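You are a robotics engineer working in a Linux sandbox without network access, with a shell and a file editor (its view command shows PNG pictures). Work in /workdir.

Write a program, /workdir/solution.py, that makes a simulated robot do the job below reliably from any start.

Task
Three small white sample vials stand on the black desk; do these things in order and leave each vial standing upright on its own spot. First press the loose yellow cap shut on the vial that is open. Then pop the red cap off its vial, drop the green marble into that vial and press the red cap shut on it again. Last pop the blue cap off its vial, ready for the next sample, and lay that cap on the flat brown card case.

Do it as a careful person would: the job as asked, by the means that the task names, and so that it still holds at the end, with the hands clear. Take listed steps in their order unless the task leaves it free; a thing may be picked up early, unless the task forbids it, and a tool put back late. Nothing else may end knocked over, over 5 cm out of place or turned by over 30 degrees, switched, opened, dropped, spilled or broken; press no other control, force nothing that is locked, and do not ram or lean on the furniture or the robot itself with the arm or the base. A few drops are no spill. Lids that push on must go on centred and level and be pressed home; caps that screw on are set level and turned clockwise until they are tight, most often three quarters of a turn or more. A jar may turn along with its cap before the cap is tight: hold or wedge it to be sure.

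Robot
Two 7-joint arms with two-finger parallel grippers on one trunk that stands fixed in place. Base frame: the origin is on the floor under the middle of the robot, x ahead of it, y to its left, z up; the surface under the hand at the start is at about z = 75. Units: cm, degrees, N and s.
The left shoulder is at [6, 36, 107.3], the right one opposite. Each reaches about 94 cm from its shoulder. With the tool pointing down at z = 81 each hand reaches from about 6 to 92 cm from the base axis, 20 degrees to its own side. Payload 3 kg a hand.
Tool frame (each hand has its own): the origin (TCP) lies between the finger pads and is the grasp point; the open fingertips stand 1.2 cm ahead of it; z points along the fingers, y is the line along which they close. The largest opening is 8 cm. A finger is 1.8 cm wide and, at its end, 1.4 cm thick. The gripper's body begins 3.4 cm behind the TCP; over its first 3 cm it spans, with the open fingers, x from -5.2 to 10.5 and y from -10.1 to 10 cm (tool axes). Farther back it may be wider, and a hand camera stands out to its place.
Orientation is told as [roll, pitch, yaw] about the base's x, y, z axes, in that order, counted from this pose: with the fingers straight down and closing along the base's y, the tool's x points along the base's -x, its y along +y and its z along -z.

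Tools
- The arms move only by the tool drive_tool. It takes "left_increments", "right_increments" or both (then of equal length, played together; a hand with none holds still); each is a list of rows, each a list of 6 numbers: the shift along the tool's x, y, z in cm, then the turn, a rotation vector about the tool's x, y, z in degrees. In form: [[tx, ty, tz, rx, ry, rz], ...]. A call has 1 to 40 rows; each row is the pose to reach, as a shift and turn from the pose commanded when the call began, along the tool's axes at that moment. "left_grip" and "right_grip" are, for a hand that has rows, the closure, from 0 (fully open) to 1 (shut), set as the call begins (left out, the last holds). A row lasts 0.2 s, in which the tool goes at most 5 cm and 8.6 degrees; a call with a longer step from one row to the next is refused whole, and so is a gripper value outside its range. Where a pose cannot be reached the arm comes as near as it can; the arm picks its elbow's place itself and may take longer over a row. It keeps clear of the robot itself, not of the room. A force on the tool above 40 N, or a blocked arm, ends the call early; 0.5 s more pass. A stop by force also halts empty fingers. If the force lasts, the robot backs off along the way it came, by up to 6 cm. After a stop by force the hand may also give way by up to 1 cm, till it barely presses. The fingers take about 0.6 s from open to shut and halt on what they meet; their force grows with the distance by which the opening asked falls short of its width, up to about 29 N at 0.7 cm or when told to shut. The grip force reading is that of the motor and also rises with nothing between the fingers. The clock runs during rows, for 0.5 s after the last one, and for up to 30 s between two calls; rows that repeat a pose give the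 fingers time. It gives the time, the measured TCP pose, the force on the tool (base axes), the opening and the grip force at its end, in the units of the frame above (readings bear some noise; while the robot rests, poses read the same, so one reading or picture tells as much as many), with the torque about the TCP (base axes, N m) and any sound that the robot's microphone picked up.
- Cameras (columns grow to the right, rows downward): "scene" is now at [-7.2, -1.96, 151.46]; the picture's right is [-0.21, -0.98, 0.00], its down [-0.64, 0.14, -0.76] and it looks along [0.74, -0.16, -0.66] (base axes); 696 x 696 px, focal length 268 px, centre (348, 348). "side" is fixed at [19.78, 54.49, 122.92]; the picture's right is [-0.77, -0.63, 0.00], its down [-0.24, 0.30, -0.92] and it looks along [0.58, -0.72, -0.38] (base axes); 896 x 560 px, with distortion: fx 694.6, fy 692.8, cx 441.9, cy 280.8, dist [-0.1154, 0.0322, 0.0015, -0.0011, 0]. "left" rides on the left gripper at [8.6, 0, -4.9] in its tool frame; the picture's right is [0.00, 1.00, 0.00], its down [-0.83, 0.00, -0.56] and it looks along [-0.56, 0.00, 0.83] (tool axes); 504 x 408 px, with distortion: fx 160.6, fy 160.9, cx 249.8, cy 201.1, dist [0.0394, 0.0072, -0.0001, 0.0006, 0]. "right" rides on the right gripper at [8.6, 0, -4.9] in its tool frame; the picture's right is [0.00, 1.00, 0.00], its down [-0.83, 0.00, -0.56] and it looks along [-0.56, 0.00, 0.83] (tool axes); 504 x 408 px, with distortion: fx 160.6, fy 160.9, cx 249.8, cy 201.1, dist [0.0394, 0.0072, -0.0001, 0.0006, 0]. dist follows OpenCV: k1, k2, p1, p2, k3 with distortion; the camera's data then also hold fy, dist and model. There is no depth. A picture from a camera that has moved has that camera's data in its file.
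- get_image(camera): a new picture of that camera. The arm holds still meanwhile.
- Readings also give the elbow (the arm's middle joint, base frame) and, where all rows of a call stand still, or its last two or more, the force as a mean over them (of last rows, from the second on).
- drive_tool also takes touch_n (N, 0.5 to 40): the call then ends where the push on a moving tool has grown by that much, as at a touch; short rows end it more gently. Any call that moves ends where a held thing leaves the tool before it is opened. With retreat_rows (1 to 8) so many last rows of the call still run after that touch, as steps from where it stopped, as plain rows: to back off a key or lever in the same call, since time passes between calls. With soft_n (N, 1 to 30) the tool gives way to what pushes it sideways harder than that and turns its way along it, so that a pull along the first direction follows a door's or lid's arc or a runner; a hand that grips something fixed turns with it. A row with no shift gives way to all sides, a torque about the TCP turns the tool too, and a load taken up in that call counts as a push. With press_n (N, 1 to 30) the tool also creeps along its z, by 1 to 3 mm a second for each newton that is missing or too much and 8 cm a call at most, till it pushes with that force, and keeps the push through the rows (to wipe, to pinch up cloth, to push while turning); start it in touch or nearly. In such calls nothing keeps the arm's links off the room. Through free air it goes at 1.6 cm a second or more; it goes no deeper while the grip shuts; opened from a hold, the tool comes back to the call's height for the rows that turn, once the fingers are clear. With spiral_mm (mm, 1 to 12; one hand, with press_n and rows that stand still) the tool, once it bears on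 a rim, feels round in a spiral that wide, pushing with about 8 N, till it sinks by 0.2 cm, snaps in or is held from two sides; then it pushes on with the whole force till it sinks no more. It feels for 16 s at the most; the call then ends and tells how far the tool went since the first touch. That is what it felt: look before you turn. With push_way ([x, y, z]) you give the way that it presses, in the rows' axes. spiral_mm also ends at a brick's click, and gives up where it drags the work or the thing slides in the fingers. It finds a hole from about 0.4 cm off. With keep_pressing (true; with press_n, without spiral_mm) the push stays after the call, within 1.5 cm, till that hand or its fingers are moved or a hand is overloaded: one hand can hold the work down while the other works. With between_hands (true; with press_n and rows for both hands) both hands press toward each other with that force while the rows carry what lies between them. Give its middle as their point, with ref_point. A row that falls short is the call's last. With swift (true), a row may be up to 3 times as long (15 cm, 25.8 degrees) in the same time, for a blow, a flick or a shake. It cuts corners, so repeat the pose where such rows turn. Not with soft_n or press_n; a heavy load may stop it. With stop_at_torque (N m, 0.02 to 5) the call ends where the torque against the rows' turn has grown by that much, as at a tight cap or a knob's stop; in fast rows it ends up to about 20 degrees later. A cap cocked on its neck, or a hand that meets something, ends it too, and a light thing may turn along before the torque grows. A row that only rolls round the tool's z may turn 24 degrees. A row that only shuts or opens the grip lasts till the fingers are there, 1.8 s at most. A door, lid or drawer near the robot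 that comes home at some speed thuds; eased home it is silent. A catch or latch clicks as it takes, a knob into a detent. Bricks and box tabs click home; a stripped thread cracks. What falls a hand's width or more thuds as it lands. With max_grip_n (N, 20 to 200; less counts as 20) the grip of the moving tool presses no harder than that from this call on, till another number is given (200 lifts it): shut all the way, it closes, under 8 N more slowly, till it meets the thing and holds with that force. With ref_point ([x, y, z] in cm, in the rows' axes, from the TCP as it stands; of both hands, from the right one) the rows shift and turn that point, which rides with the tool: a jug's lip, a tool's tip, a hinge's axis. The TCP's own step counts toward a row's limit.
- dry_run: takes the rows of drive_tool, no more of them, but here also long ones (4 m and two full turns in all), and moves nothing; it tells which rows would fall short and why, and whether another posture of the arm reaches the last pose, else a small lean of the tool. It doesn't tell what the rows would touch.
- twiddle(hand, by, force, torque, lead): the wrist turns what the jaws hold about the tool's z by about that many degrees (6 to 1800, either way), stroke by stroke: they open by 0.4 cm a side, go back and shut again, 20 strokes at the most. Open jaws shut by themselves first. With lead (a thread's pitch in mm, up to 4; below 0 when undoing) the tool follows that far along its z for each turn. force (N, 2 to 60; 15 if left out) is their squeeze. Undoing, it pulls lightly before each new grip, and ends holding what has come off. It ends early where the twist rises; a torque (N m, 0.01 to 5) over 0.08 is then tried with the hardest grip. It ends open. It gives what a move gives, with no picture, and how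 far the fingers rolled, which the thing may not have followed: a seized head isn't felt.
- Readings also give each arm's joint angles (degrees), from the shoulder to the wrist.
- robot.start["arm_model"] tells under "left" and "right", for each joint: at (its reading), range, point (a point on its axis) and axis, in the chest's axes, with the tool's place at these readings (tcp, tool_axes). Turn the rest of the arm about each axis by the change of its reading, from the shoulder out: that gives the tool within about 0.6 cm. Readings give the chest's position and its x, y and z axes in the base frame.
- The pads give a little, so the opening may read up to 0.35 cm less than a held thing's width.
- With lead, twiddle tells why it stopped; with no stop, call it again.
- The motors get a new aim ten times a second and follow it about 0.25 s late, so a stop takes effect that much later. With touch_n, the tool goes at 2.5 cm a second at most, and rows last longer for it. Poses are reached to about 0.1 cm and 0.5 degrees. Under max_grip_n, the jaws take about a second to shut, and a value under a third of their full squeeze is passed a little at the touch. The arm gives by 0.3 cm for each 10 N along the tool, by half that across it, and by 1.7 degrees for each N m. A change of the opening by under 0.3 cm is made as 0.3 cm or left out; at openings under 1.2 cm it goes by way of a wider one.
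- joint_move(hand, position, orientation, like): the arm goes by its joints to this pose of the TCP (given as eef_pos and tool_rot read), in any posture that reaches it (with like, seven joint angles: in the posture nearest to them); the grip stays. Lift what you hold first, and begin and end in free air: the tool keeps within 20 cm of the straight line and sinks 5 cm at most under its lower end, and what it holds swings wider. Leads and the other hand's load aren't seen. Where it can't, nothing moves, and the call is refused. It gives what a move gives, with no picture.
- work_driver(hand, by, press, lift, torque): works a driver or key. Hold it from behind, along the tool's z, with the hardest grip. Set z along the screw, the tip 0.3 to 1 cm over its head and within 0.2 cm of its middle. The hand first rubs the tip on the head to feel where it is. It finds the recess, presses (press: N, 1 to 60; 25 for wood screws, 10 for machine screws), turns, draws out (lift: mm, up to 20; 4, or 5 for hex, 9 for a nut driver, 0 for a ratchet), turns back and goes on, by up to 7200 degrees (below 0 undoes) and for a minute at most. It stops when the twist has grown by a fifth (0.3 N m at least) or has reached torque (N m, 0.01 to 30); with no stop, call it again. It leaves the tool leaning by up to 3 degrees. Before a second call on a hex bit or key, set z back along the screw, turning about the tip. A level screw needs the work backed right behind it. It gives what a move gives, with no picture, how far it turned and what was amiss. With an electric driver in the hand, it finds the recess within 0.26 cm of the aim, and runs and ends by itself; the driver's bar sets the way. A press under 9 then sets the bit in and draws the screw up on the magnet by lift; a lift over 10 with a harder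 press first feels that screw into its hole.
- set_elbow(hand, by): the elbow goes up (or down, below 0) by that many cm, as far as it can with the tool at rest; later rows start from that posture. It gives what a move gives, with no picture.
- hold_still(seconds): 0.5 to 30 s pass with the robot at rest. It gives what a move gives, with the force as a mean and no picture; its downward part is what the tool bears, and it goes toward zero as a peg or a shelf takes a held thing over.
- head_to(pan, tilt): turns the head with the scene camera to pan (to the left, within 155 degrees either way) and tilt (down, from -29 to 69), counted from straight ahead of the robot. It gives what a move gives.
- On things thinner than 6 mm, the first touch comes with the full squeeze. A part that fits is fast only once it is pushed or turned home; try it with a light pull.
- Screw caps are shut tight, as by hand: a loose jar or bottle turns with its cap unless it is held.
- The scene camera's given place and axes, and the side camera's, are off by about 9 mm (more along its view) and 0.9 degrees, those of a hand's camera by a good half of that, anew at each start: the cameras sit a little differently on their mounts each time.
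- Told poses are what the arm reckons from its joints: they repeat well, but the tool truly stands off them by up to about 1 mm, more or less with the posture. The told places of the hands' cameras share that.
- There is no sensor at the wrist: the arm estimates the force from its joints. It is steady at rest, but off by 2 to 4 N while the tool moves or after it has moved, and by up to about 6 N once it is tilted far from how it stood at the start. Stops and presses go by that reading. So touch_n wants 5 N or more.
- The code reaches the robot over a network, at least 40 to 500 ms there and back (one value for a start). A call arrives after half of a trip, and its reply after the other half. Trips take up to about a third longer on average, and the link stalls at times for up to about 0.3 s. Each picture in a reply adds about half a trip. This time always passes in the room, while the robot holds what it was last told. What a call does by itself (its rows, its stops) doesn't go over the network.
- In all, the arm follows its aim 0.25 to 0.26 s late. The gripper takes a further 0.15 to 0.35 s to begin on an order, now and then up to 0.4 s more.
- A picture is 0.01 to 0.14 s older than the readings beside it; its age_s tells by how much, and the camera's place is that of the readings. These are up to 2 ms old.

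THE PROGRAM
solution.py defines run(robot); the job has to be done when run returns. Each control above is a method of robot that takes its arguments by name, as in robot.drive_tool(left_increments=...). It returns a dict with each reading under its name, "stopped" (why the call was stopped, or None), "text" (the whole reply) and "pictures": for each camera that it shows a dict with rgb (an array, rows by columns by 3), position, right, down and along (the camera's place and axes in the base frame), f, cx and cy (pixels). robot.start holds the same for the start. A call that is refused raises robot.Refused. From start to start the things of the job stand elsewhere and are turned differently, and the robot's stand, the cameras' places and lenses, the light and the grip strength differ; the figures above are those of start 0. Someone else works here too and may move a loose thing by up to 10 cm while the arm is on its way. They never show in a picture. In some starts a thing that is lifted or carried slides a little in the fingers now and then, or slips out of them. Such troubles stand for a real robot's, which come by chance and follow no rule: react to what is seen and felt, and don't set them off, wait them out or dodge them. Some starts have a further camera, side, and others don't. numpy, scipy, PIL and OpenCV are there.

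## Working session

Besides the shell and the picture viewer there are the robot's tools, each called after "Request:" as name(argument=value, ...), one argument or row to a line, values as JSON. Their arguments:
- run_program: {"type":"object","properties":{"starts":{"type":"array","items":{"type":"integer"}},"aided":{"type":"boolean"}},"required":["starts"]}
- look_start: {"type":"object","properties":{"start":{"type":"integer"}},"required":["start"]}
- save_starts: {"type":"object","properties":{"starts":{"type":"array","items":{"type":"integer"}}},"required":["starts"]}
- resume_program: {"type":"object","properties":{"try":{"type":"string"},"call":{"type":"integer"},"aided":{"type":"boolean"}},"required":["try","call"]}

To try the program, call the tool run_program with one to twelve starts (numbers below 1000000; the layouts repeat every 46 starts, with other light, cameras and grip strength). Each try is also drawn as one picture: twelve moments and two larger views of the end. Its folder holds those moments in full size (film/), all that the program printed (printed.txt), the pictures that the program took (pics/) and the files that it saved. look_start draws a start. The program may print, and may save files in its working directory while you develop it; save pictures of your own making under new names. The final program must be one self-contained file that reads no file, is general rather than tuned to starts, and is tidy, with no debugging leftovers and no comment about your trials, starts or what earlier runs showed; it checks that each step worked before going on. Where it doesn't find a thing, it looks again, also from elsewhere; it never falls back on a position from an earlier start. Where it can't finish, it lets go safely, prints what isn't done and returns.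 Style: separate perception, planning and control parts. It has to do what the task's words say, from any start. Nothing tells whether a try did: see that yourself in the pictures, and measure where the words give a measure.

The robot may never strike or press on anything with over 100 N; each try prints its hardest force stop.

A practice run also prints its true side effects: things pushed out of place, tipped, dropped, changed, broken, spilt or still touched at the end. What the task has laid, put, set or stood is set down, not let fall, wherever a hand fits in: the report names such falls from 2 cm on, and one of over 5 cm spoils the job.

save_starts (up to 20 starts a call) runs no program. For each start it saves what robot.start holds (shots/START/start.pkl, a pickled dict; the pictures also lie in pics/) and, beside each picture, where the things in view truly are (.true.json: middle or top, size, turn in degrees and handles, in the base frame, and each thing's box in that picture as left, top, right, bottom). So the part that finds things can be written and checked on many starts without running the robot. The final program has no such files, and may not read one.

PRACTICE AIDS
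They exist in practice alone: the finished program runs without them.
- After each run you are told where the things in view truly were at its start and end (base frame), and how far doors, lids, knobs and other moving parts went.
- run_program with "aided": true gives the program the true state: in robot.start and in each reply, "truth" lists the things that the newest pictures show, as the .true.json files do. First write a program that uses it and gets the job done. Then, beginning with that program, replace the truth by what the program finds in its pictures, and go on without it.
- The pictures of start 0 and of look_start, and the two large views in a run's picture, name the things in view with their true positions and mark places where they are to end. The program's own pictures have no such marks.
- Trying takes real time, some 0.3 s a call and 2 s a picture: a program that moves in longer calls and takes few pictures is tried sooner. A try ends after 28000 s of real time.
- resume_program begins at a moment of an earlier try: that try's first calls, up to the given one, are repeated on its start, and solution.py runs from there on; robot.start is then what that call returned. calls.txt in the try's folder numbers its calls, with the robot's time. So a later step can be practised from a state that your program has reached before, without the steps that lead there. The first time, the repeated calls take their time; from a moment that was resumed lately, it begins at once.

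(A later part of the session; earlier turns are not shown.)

Request:
run_program(
  starts=[76,77,78,79,80,127,82,83,84,131],
)

```text
start 76: the program ran to its end; ended at 386 s after 246 calls; force stops 0; side effects: none; picture: runs/029_start76/film.png
truly, at the start (base frame, cm): sample vial middle [62.9, -4.9, 77.0], turned -135.0 degrees; sample vial middle [71.4, 13.4, 77.0], turned -135.0 degrees; marble middle [76.8, 13.9, 75.8], turned 153.0 degrees; sample top [71.4, 13.4, 75.4], turned -135.0 degrees; sample vial middle [64.0, 5.3, 77.0], turned -135.0 degrees; card case middle [77.9, 0.0, 75.6], turned -179.0 degrees; tablet wake button middle [45.6, -30.9, 94.9], slid to -0.0 (shut 0.0, open 0.3); tablet middle [46.6, -23.3, 85.1], turned -121.0 degrees; sample vial lid middle [71.4, 13.4, 79.5], turned -135.0 degrees; sample vial lid middle [64.0, 5.3, 79.5], turned -135.0 degrees; monitor middle [85.2, -18.1, 98.2], turned -137.0 degrees; sample vial lid middle [71.4, -4.9, 75.4], turned -135.0 degrees; monitor power button middle [74.5, -19.8, 76.5], slid to -0.0 (shut 0.0, open 0.3)
truly, at the end (base frame, cm): sample vial middle [62.9, -4.9, 77.0], turned -135.0 degrees; sample vial middle [71.3, 13.6, 77.0], turned -136.0 degrees; marble middle [71.3, 13.6, 76.2], turned 111.0 degrees; sample top [71.3, 13.6, 75.4], turned -136.0 degrees; sample vial middle [63.8, 5.3, 77.0], turned -136.0 degrees; card case middle [77.9, 0.0, 75.6], turned -179.0 degrees; tablet wake button middle [45.6, -30.9, 94.9], slid to -0.0 (shut 0.0, open 0.3); tablet middle [46.6, -23.3, 85.1], turned -121.0 degrees; sample vial lid middle [62.9, -4.9, 79.5], turned -127.0 degrees; monitor middle [85.2, -18.1, 98.2], turned -137.0 degrees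; sample vial lid middle [71.3, 13.6, 79.5], turned -120.0 degrees
truly, parts that move: tablet wake button slides from 0 (shut) to 3 (open) mm: -0 at the start, -0 to -0 on the way, -0 at the end; monitor power button slides from 0 (shut) to 3 (open) mm: -0 at the start, -0 to -0 on the way, -0 at the end; computer backup button slides from 0 (shut) to 3 (open) mm: -0 at the start, -0 to -0 on the way, -0 at the end
The job is done.

start 77: the program ran to its end; ended at 477 s after 243 calls; force stops 0; side effects: none; picture: runs/029_start77/film.png
truly, at the start (base frame, cm): sample vial middle [59.4, -15.6, 77.0], turned -135.0 degrees; sample vial middle [67.9, 2.8, 77.0], turned -135.0 degrees; marble middle [64.8, -7.1, 75.8], turned 179.0 degrees; sample top [67.9, 2.8, 75.4], turned -135.0 degrees; sample vial middle [60.5, -5.3, 77.0], turned -135.0 degrees; card case middle [85.0, 5.2, 75.6], turned -9.0 degrees; tablet wake button middle [42.1, -41.5, 94.9], slid to -0.0 (shut 0.0, open 0.3); tablet middle [43.0, -33.9, 85.1], turned -121.0 degrees; monitor middle [81.6, -28.7, 98.2], turned -137.0 degrees; sample vial lid middle [67.9, 2.8, 79.5], turned -135.0 degrees; old phone middle [87.0, 31.8, 133.6], turned -120.0 degrees; monitor power button middle [70.9, -30.4, 76.5], slid to -0.0 (shut 0.0, open 0.3); skate helmet middle [82.4, 32.9, 81.7], turned -135.0 degrees; sample vial lid middle [60.5, -5.3, 79.5], turned -135.0 degrees; sample vial lid middle [67.9, -15.6, 75.4], turned -135.0 degrees; computer backup button middle [103.1, 1.3, 92.2], slid to -0.0 (shut 0.0, open 0.3)
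truly, at the end (base frame, cm): sample vial middle [59.4, -15.6, 77.0], turned -135.0 degrees; sample vial middle [67.8, 2.8, 77.0], turned -135.0 degrees; marble middle [67.7, 2.8, 76.2], turned 178.0 degrees; sample top [67.8, 2.8, 75.4], turned -135.0 degrees; sample vial middle [60.4, -5.3, 77.0], turned -135.0 degrees; card case middle [85.0, 5.2, 75.6], turned -9.0 degrees; tablet wake button middle [42.1, -41.5, 94.9], slid to -0.0 (shut 0.0, open 0.3); tablet middle [43.0, -33.9, 85.1], turned -121.0 degrees; sample vial lid middle [59.4, -15.6, 79.5], turned -168.0 degrees; monitor middle [81.6, -28.7, 98.2], turned -137.0 degrees; monitor power button middle [70.9, -30.4, 76.5], slid to -0.0 (shut 0.0, open 0.3)
truly, parts that move: tablet wake button slides from 0 (shut) to 3 (open) mm: -0 at the start, -0 to -0 on the way, -0 at the end; monitor power button slides from 0 (shut) to 3 (open) mm: -0 at the start, -0 to -0 on the way, -0 at the end; computer backup button slides from 0 (shut) to 3 (open) mm: -0 at the start, -0 to -0 on the way, -0 at the end; computer power button slides from 0 (shut) to 3 (open) mm: -0 at the start, -0 to -0 on the way, -0 at the end
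The job is done.

start 78: the program ran to its end; ended at 496 s after 263 calls; force stops 0; side effects: none; picture: runs/029_start78/film.png
truly, at the start (base frame, cm): sample vial middle [59.4, -8.5, 77.0], turned -135.0 degrees; sample vial middle [67.9, 9.9, 77.0], turned -135.0 degrees; marble middle [68.2, -3.7, 75.8], turned -138.0 degrees; sample top [67.9, 9.9, 75.4], turned -135.0 degrees; sample vial middle [60.5, 1.8, 77.0], turned -135.0 degrees; card case middle [86.5, 14.3, 75.6], turned -130.0 degrees; tablet wake button middle [42.1, -34.4, 94.9], slid to -0.0 (shut 0.0, open 0.3); monitor middle [81.6, -21.6, 98.2], turned -137.0 degrees; tablet middle [43.0, -26.8, 85.1], turned -121.0 degrees; sample vial lid middle [67.9, 9.9, 79.5], turned -135.0 degrees; monitor power button middle [71.0, -23.4, 76.5], slid to -0.0 (shut 0.0, open 0.3); sample vial lid middle [67.9, -8.5, 75.4], turned -135.0 degrees; sample vial lid middle [60.5, 1.8, 79.5], turned -135.0 degrees; skate helmet middle [82.4, 40.0, 81.7], turned -135.0 degrees; old phone middle [87.0, 38.9, 133.6], turned -120.0 degrees
truly, at the end (base frame, cm): sample vial middle [59.3, -8.6, 77.0], turned -135.0 degrees; sample vial middle [67.8, 9.9, 77.0], turned -132.0 degrees; marble middle [67.8, 9.9, 76.2], turned -125.0 degrees; sample top [67.8, 9.9, 75.4], turned -132.0 degrees; sample vial middle [60.4, 1.8, 77.0], turned -135.0 degrees; card case middle [86.6, 14.3, 75.6], turned -130.0 degrees; tablet wake button middle [42.1, -34.4, 94.9], slid to -0.0 (shut 0.0, open 0.3); tablet middle [43.0, -26.8, 85.1], turned -121.0 degrees; monitor middle [81.6, -21.6, 98.2], turned -137.0 degrees; sample vial lid middle [59.3, -8.6, 79.5], turned -151.0 degrees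; monitor power button middle [71.0, -23.4, 76.5], slid to -0.0 (shut 0.0, open 0.3); sample vial lid middle [67.8, 9.9, 79.5], turned -170.0 degrees
truly, parts that move: tablet wake button slides from 0 (shut) to 3 (open) mm: -0 at the start, -0 to -0 on the way, -0 at the end; monitor power button slides from 0 (shut) to 3 (open) mm: -0 at the start, -0 to -0 on the way, -0 at the end; computer backup button slides from 0 (shut) to 3 (open) mm: -0 at the start, -0 to -0 on the way, -0 at the end; computer power button slides from 0 (shut) to 3 (open) mm: -0 at the start, -0 to -0 on the way, -0 at the end
The job is done.

start 79: the program ran to its end; ended at 512 s after 245 calls; force stops 0; side effects: none; picture: runs/029_start79/film.png
truly, at the start (base frame, cm): sample vial middle [66.5, -8.5, 77.0], turned -135.0 degrees; sample vial middle [75.0, 9.9, 77.0], turned -135.0 degrees; marble middle [88.1, 21.4, 75.8], turned -41.0 degrees; sample top [75.0, 9.9, 75.4], turned -135.0 degrees; sample vial middle [67.5, 1.8, 77.0], turned -135.0 degrees; card case middle [80.7, -2.2, 75.6], turned -151.0 degrees; tablet wake button middle [49.2, -34.4, 94.9], slid to -0.0 (shut 0.0, open 0.3); tablet middle [50.1, -26.8, 85.1], turned -121.0 degrees; monitor middle [88.7, -21.6, 98.2], turned -137.0 degrees; monitor power button middle [78.0, -23.4, 76.5], slid to -0.0 (shut 0.0, open 0.3); sample vial lid middle [75.0, 9.9, 79.5], turned -135.0 degrees; sample vial lid middle [75.0, -8.5, 75.4], turned -135.0 degrees; sample vial lid middle [67.5, 1.8, 79.5], turned -135.0 degrees; skate helmet middle [89.4, 40.0, 81.7], turned -135.0 degrees
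truly, at the end (base frame, cm): sample vial middle [66.4, -8.4, 77.0], turned -135.0 degrees; sample vial middle [75.0, 10.1, 77.0], turned -138.0 degrees; marble middle [75.0, 10.1, 76.2], turned -9.0 degrees; sample top [75.0, 10.1, 75.4], turned -138.0 degrees; sample vial middle [67.5, 1.8, 77.0], turned -135.0 degrees; card case middle [80.7, -2.2, 75.6], turned -151.0 degrees; tablet wake button middle [49.2, -34.4, 94.9], slid to -0.0 (shut 0.0, open 0.3); tablet middle [50.1, -26.8, 85.1], turned -121.0 degrees; sample vial lid middle [66.4, -8.4, 79.5], turned -168.0 degrees
truly, parts that move: tablet wake button slides from 0 (shut) to 3 (open) mm: -0 at the start, -0 to -0 on the way, -0 at the end; monitor power button slides from 0 (shut) to 3 (open) mm: -0 at the start, -0 to -0 on the way, -0 at the end; computer backup button slides from 0 (shut) to 3 (open) mm: -0 at the start, -0 to -0 on the way, -0 at the end; computer power button slides from 0 (shut) to 3 (open) mm: -0 at the start, -0 to -0 on the way, -0 at the end
The job is done.

start 80: the program ran to its end; ended at 372 s after 226 calls; force stops 0; side effects: none; picture: runs/029_start80/film.png
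truly, at the start (base frame, cm): sample vial middle [59.4, -15.6, 77.0], turned -135.0 degrees; sample vial middle [67.9, 2.8, 77.0], turned -135.0 degrees; marble middle [79.8, -5.5, 75.8], turned -98.0 degrees; sample top [67.9, 2.8, 75.4], turned -135.0 degrees; sample vial middle [60.5, -5.3, 77.0], turned -135.0 degrees; card case middle [64.2, -23.3, 75.6], turned 48.0 degrees; tablet wake button middle [42.1, -41.5, 94.9], slid to -0.0 (shut 0.0, open 0.3); tablet middle [43.0, -33.9, 85.1], turned -121.0 degrees; sample vial lid middle [67.9, 2.8, 79.5], turned -135.0 degrees; monitor middle [81.6, -28.7, 98.2], turned -137.0 degrees; sample vial lid middle [60.5, -5.3, 79.5], turned -135.0 degrees; monitor power button middle [70.9, -30.4, 76.5], slid to -0.0 (shut 0.0, open 0.3); sample vial lid middle [67.9, -15.6, 75.4], turned -135.0 degrees; skate helmet middle [82.4, 32.9, 81.7], turned -135.0 degrees; old phone middle [87.0, 31.8, 133.6], turned -120.0 degrees; computer backup button middle [103.1, 1.3, 92.2], slid to -0.0 (shut 0.0, open 0.3)
truly, at the end (base frame, cm): sample vial middle [59.4, -15.5, 77.0], turned -135.0 degrees; sample vial middle [67.9, 2.9, 77.0], turned -134.0 degrees; marble middle [67.9, 2.9, 76.2], turned -86.0 degrees; sample top [67.9, 2.9, 75.4], turned -134.0 degrees; sample vial middle [60.4, -5.3, 77.0], turned -135.0 degrees; card case middle [64.2, -23.3, 75.6], turned 48.0 degrees; tablet wake button middle [42.1, -41.5, 94.9], slid to -0.0 (shut 0.0, open 0.3); tablet middle [43.0, -33.9, 85.1], turned -121.0 degrees; sample vial lid middle [59.4, -15.5, 79.5], turned -168.0 degrees; monitor middle [81.6, -28.7, 98.2], turned -137.0 degrees; sample vial lid middle [64.7, -23.3, 76.6], turned 16.0 degrees
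truly, parts that move: tablet wake button slides from 0 (shut) to 3 (open) mm: -0 at the start, -0 to -0 on the way, -0 at the end; monitor power button slides from 0 (shut) to 3 (open) mm: -0 at the start, -0 to -0 on the way, -0 at the end; computer backup button slides from 0 (shut) to 3 (open) mm: -0 at the start, -0 to -0 on the way, -0 at the end; computer power button slides from 0 (shut) to 3 (open) mm: -0 at the start, -0 to -0 on the way, -0 at the end
The job is done.

start 127: the program ran to its end; ended at 457 s after 246 calls; force stops 0; side effects: none; picture: runs/029_start127/film.png
truly, at the start (base frame, cm): sample vial middle [53.0, 36.0, 77.0], turned -90.0 degrees; sample vial middle [46.0, 55.0, 77.0], turned -90.0 degrees; marble middle [62.7, 70.0, 75.8], turned -175.0 degrees; sample top [46.0, 55.0, 75.4], turned -90.0 degrees; sample vial middle [46.5, 44.0, 77.0], turned -90.0 degrees; card case middle [49.3, 67.9, 75.6], turned -142.0 degrees; tablet wake button middle [59.1, 5.4, 94.9], slid to -0.0 (shut 0.0, open 0.3); sample vial lid middle [46.0, 55.0, 79.5], turned -90.0 degrees; tablet middle [54.4, 11.5, 85.1], turned -76.0 degrees; sample vial lid middle [46.5, 44.0, 79.5], turned -90.0 degrees; sample vial lid middle [59.0, 42.0, 75.4], turned -90.0 degrees; skate helmet middle [35.0, 86.5, 81.7], turned -90.0 degrees; monitor middle [78.0, 42.4, 98.2], turned -92.0 degrees; computer backup button middle [72.0, 78.8, 92.2], slid to -0.0 (shut 0.0, open 0.3)
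truly, at the end (base frame, cm): sample vial middle [52.9, 35.9, 77.0], turned -90.0 degrees; sample vial middle [46.1, 55.0, 77.0], turned -89.0 degrees; marble middle [46.0, 55.0, 76.2], turned -147.0 degrees; sample top [46.1, 55.0, 75.4], turned -89.0 degrees; sample vial middle [46.5, 44.1, 77.0], turned -90.0 degrees; card case middle [49.3, 67.9, 75.6], turned -142.0 degrees; sample vial lid middle [46.1, 55.0, 79.5], turned -150.0 degrees; sample vial lid middle [49.8, 68.0, 76.6], turned 154.0 degrees; skate helmet middle [35.0, 86.5, 81.7], turned -90.0 degrees; tablet wake button middle [59.1, 5.4, 94.9], slid to -0.0 (shut 0.0, open 0.3); sample vial lid middle [52.9, 35.9, 79.5], turned -108.0 degrees; computer backup button middle [72.0, 78.8, 92.2], slid to -0.0 (shut 0.0, open 0.3)
truly, parts that move: tablet wake button slides from 0 (shut) to 3 (open) mm: -0 at the start, -0 to -0 on the way, -0 at the end; computer backup button slides from 0 (shut) to 3 (open) mm: -0 at the start, -0 to -0 on the way, -0 at the end; computer power button slides from 0 (shut) to 3 (open) mm: -0 at the start, -0 to -0 on the way, -0 at the end; monitor power button slides from 0 (shut) to 3 (open) mm: -0 at the start, -0 to -0 on the way, -0 at the end
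The job is done.

start 82: the program ran to its end; ended at 413 s after 256 calls; force stops 0; side effects: none; picture: runs/029_start82/film.png
truly, at the start (base frame, cm): sample vial middle [62.9, -19.1, 77.0], turned -135.0 degrees; sample vial middle [71.4, -0.7, 77.0], turned -135.0 degrees; marble middle [68.7, -5.4, 75.8], turned -2.0 degrees; sample top [71.4, -0.7, 75.4], turned -135.0 degrees; sample vial middle [64.0, -8.8, 77.0], turned -135.0 degrees; card case middle [79.7, -9.3, 75.6], turned -106.0 degrees; tablet wake button middle [45.6, -45.0, 94.9], slid to -0.0 (shut 0.0, open 0.3); tablet middle [46.6, -37.4, 85.1], turned -121.0 degrees; monitor middle [85.2, -32.2, 98.2], turned -137.0 degrees; sample vial lid middle [71.4, -0.7, 79.5], turned -135.0 degrees; sample vial lid middle [64.0, -8.8, 79.5], turned -135.0 degrees; sample vial lid middle [71.4, -19.1, 75.4], turned -135.0 degrees; monitor power button middle [74.5, -34.0, 76.5], slid to -0.0 (shut 0.0, open 0.3); skate helmet middle [85.9, 29.3, 81.7], turned -135.0 degrees
truly, at the end (base frame, cm): sample vial middle [62.9, -19.1, 77.0], turned -135.0 degrees; sample vial middle [71.5, -0.7, 77.0], turned -135.0 degrees; marble middle [71.5, -0.6, 76.2], turned -13.0 degrees; sample top [71.5, -0.7, 75.4], turned -135.0 degrees; sample vial middle [64.0, -8.9, 77.0], turned -135.0 degrees; card case middle [79.7, -9.2, 75.6], turned -106.0 degrees; tablet wake button middle [45.6, -45.0, 94.9], slid to -0.0 (shut 0.0, open 0.3); tablet middle [46.6, -37.4, 85.1], turned -121.0 degrees; sample vial lid middle [62.9, -19.1, 79.5], turned -157.0 degrees; monitor middle [85.2, -32.2, 98.2], turned -137.0 degrees; monitor power button middle [74.5, -34.0, 76.5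], slid to -0.0 (shut 0.0, open 0.3)
truly, parts that move: tablet wake button slides from 0 (shut) to 3 (open) mm: -0 at the start, -0 to -0 on the way, -0 at the end; monitor power button slides from 0 (shut) to 3 (open) mm: -0 at the start, -0 to -0 on the way, -0 at the end; computer backup button slides from 0 (shut) to 3 (open) mm: -0 at the start, -0 to -0 on the way, -0 at the end
The job is done.

start 83: the program ran to its end; ended at 416 s after 274 calls; force stops 0; side effects: none; picture: runs/029_start83/film.png
truly, at the start (base frame, cm): sample vial middle [70.0, -12.0, 77.0], turned -135.0 degrees; sample vial middle [78.5, 6.4, 77.0], turned -135.0 degrees; marble middle [81.0, 12.5, 75.8], turned -95.0 degrees; sample top [78.5, 6.4, 75.4], turned -135.0 degrees; sample vial middle [71.1, -1.8, 77.0], turned -135.0 degrees; card case middle [93.6, 7.9, 75.6], turned 29.0 degrees; tablet wake button middle [52.7, -37.9, 94.9], slid to -0.0 (shut 0.0, open 0.3); tablet middle [53.6, -30.3, 85.1], turned -121.0 degrees; monitor middle [92.2, -25.1, 98.2], turned -137.0 degrees; monitor power button middle [81.6, -26.9, 76.5], slid to -0.0 (shut 0.0, open 0.3); sample vial lid middle [71.1, -1.8, 79.5], turned -135.0 degrees; sample vial lid middle [78.5, 6.4, 79.5], turned -135.0 degrees; sample vial lid middle [78.5, -12.0, 75.4], turned -135.0 degrees
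truly, at the end (base frame, cm): sample vial middle [70.0, -12.0, 77.0], turned -135.0 degrees; sample vial middle [78.4, 6.4, 77.0], turned -132.0 degrees; marble middle [78.4, 6.4, 76.2], turned -99.0 degrees; sample top [78.4, 6.4, 75.4], turned -132.0 degrees; sample vial middle [71.0, -2.0, 77.0], turned -135.0 degrees; card case middle [93.6, 7.9, 75.6], turned 29.0 degrees; tablet wake button middle [52.7, -37.9, 94.9], slid to -0.0 (shut 0.0, open 0.3); tablet middle [53.6, -30.3, 85.1], turned -121.0 degrees; sample vial lid middle [70.0, -12.0, 79.5], turned -168.0 degrees
truly, parts that move: tablet wake button slides from 0 (shut) to 3 (open) mm: -0 at the start, -0 to -0 on the way, -0 at the end; monitor power button slides from 0 (shut) to 3 (open) mm: -0 at the start, -0 to -0 on the way, -0 at the end; computer backup button slides from 0 (shut) to 3 (open) mm: -0 at the start, -0 to -0 on the way, -0 at the end; computer power button slides from 0 (shut) to 3 (open) mm: -0 at the start, -0 to -0 on the way, -0 at the end
The job is done.

start 84: the program ran to its end; ended at 399 s after 231 calls; force stops 0; side effects: none; picture: runs/029_start84/film.png
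truly, at the start (base frame, cm): sample vial middle [59.4, -15.6, 77.0], turned -135.0 degrees; sample vial middle [67.9, 2.8, 77.0], turned -135.0 degrees; marble middle [68.7, -10.1, 75.8], turned 144.0 degrees; sample top [67.9, 2.8, 75.4], turned -135.0 degrees; sample vial middle [60.5, -5.3, 77.0], turned -135.0 degrees; card case middle [79.5, -5.2, 75.6], turned -1.0 degrees; tablet wake button middle [42.1, -41.5, 94.9], slid to -0.0 (shut 0.0, open 0.3); tablet middle [43.0, -33.9, 85.1], turned -121.0 degrees; sample vial lid middle [67.9, 2.8, 79.5], turned -135.0 degrees; monitor middle [81.6, -28.7, 98.2], turned -137.0 degrees; skate helmet middle [82.4, 32.9, 81.7], turned -135.0 degrees; monitor power button middle [70.9, -30.4, 76.5], slid to -0.0 (shut 0.0, open 0.3); old phone middle [87.0, 31.8, 133.6], turned -120.0 degrees; sample vial lid middle [60.5, -5.3, 79.5], turned -135.0 degrees; sample vial lid middle [67.9, -15.6, 75.4], turned -135.0 degrees; computer backup button middle [103.1, 1.3, 92.2], slid to -0.0 (shut 0.0, open 0.3)
truly, at the end (base frame, cm): sample vial middle [59.4, -15.5, 77.0], turned -135.0 degrees; sample vial middle [67.8, 2.8, 77.0], turned -136.0 degrees; marble middle [67.8, 2.8, 76.2], turned -155.0 degrees; sample top [67.8, 2.8, 75.4], turned -136.0 degrees; sample vial middle [60.5, -5.3, 77.0], turned -134.0 degrees; card case middle [79.6, -5.2, 75.6], turned -1.0 degrees; tablet wake button middle [42.1, -41.5, 94.9], slid to -0.0 (shut 0.0, open 0.3); tablet middle [43.0, -33.9, 85.1], turned -121.0 degrees; sample vial lid middle [59.4, -15.5, 79.5], turned -168.0 degrees; monitor middle [81.6, -28.7, 98.2], turned -137.0 degrees; monitor power button middle [70.9, -30.4, 76.5], slid to -0.0 (shut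 0.0, open 0.3)
truly, parts that move: tablet wake button slides from 0 (shut) to 3 (open) mm: -0 at the start, -0 to -0 on the way, -0 at the end; monitor power button slides from 0 (shut) to 3 (open) mm: -0 at the start, -0 to -0 on the way, -0 at the end; computer backup button slides from 0 (shut) to 3 (open) mm: -0 at the start, -0 to -0 on the way, -0 at the end; computer power button slides from 0 (shut) to 3 (open) mm: -0 at the start, -0 to -0 on the way, -0 at the end
The job is done.

start 131: the program ran to its end; ended at 606 s after 285 calls; force stops 0; side effects: none; picture: runs/029_start131/film.png
truly, at the start (base frame, cm): sample vial middle [48.0, 31.0, 77.0], turned -90.0 degrees; sample vial middle [41.0, 50.0, 77.0], turned -90.0 degrees; marble middle [38.2, 57.7, 75.8], turned 96.0 degrees; sample top [41.0, 50.0, 75.4], turned -90.0 degrees; sample vial middle [41.5, 39.0, 77.0], turned -90.0 degrees; card case middle [48.6, 52.9, 75.6], turned -25.0 degrees; tablet wake button middle [54.1, 0.4, 94.9], slid to -0.0 (shut 0.0, open 0.3); tablet middle [49.4, 6.5, 85.1], turned -76.0 degrees; sample vial lid middle [41.5, 39.0, 79.5], turned -90.0 degrees; sample vial lid middle [41.0, 50.0, 79.5], turned -90.0 degrees; monitor middle [73.0, 37.4, 98.2], turned -92.0 degrees; sample vial lid middle [54.0, 37.0, 75.4], turned -90.0 degrees; monitor power button middle [66.7, 28.6, 76.5], slid to -0.0 (shut 0.0, open 0.3)
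truly, at the end (base frame, cm): sample vial middle [48.0, 31.0, 77.0], turned -90.0 degrees; sample vial middle [41.0, 50.0, 77.0], turned -83.0 degrees; marble middle [41.0, 50.0, 76.2], turned 72.0 degrees; sample top [41.0, 50.0, 75.4], turned -83.0 degrees; sample vial middle [41.5, 39.0, 77.0], turned -87.0 degrees; card case middle [48.6, 52.9, 75.6], turned -25.0 degrees; sample vial lid middle [41.0, 50.0, 79.5], turned -87.0 degrees; sample vial lid middle [50.4, 52.4, 76.6], turned -88.0 degrees; tablet wake button middle [54.1, 0.4, 94.9], slid to -0.0 (shut 0.0, open 0.3); computer backup button middle [67.0, 73.8, 92.2], slid to -0.0 (shut 0.0, open 0.3); skate helmet middle [30.0, 81.5, 81.7], turned -90.0 degrees; monitor middle [73.0, 37.4, 98.2], turned -92.0 degrees; sample vial lid middle [48.0, 31.0, 79.5], turned -62.0 degrees; computer power button middle [63.0, 84.8, 92.3], slid to -0.0 (shut 0.0, open 0.3)
truly, parts that move: tablet wake button slides from 0 (shut) to 3 (open) mm: -0 at the start, -0 to -0 on the way, -0 at the end; monitor power button slides from 0 (shut) to 3 (open) mm: -0 at the start, -0 to -0 on the way, -0 at the end; computer backup button slides from 0 (shut) to 3 (open) mm: -0 at the start, -0 to -0 on the way, -0 at the end; computer power button slides from 0 (shut) to 3 (open) mm: -0 at the start, -0 to -0 on the way, -0 at the end
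The job is done.
```

```bash
cd /workdir && md5sum solution.py && sed -i 's/50<f.centre\[0\]<100 and abs(f.centre\[1\])<30/35<f.centre[0]<100 and -30<f.centre[1]<75/' endcheck.py && python endcheck.py '029_*'
```

```text
0c50b5201a9183e80bfb6cb76c8d6162  solution.py
029_start76 blue cap on card at [0.1 0. ] (card half 3.25, 4.5) merits 0.97 1.00 red [70.9 14.1] 0.93 yellow [62.3 -4.9] 0.93
029_start77 blue cap on card at [ 0.9 -0.2] (card half 3.25, 4.5) merits 0.96 0.98 red [67.8  2.5] 0.99 yellow [ 59.5 -15.7] 0.93
029_start78 blue cap on card at [ 0.1 -0.1] (card half 3.25, 4.5) merits 0.95 1.00 red [68.  10.3] 0.98 yellow [59.1 -8.8] 0.96
029_start79 blue cap on card at [ 0.2 -0.2] (card half 3.25, 4.5) merits 0.97 1.00 red [76.1  9.6] 0.99 yellow [67.4 -8.9] 0.95
029_start80 blue cap on card at [ 0.2 -0.3] (card half 3.25, 4.5) merits 0.99 1.00 red [67.4  3.1] 0.94 yellow [ 58.5 -15.7] 0.94
029_start82 blue cap on card at [-0.2 -0.2] (card half 3.25, 4.5) merits 0.94 0.97 red [71. -1.] 0.94 yellow [ 62.4 -19.6] 0.87
029_start83 blue cap on card at [-1.3  2.3] (card half 3.25, 4.5) merits 0.95 0.84 red [79.4  6.5] 0.98 yellow [ 70.9 -11.7] 0.92
029_start84 blue cap on card at [0.3 0.2] (card half 3.25, 4.5) merits 0.95 1.00 red [67.5  2.9] 0.98 yellow [ 59.4 -15.3] 0.88
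029_start127 blue cap on card at [0.4 0.2] (card half 3.25, 4.5) merits 0.87 0.99 red [45.6 55.1] 0.99 yellow [52.5 35.9] 0.95
029_start131 blue cap on card at [-1.5 -0.4] (card half 3.25, 4.5) merits 0.85 0.85 red [40.  50.9] 0.94 yellow [47.2 31.8] 0.95
```

View /workdir/v/end.png

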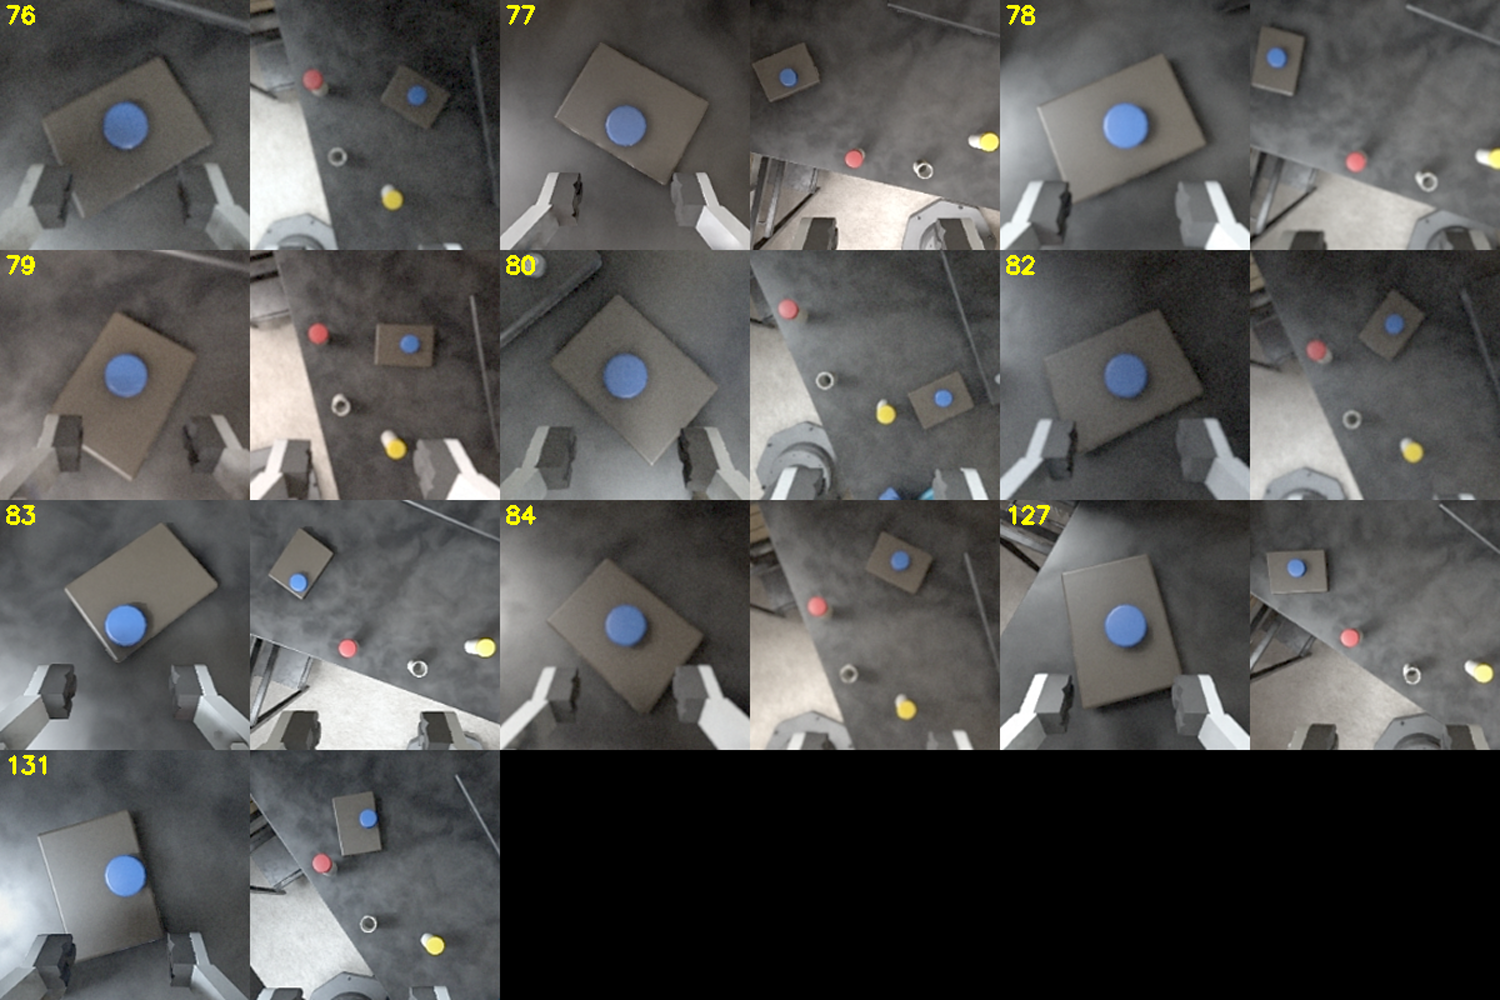

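```bash
cd /workdir && python -c "
import secrets
L=[200+secrets.randbelow(999800) for _ in range(4)]; print(L,[n%46 for n in L])"
```

```text
[240648, 126171, 742891, 979189] [22, 39, 37, 33]
```

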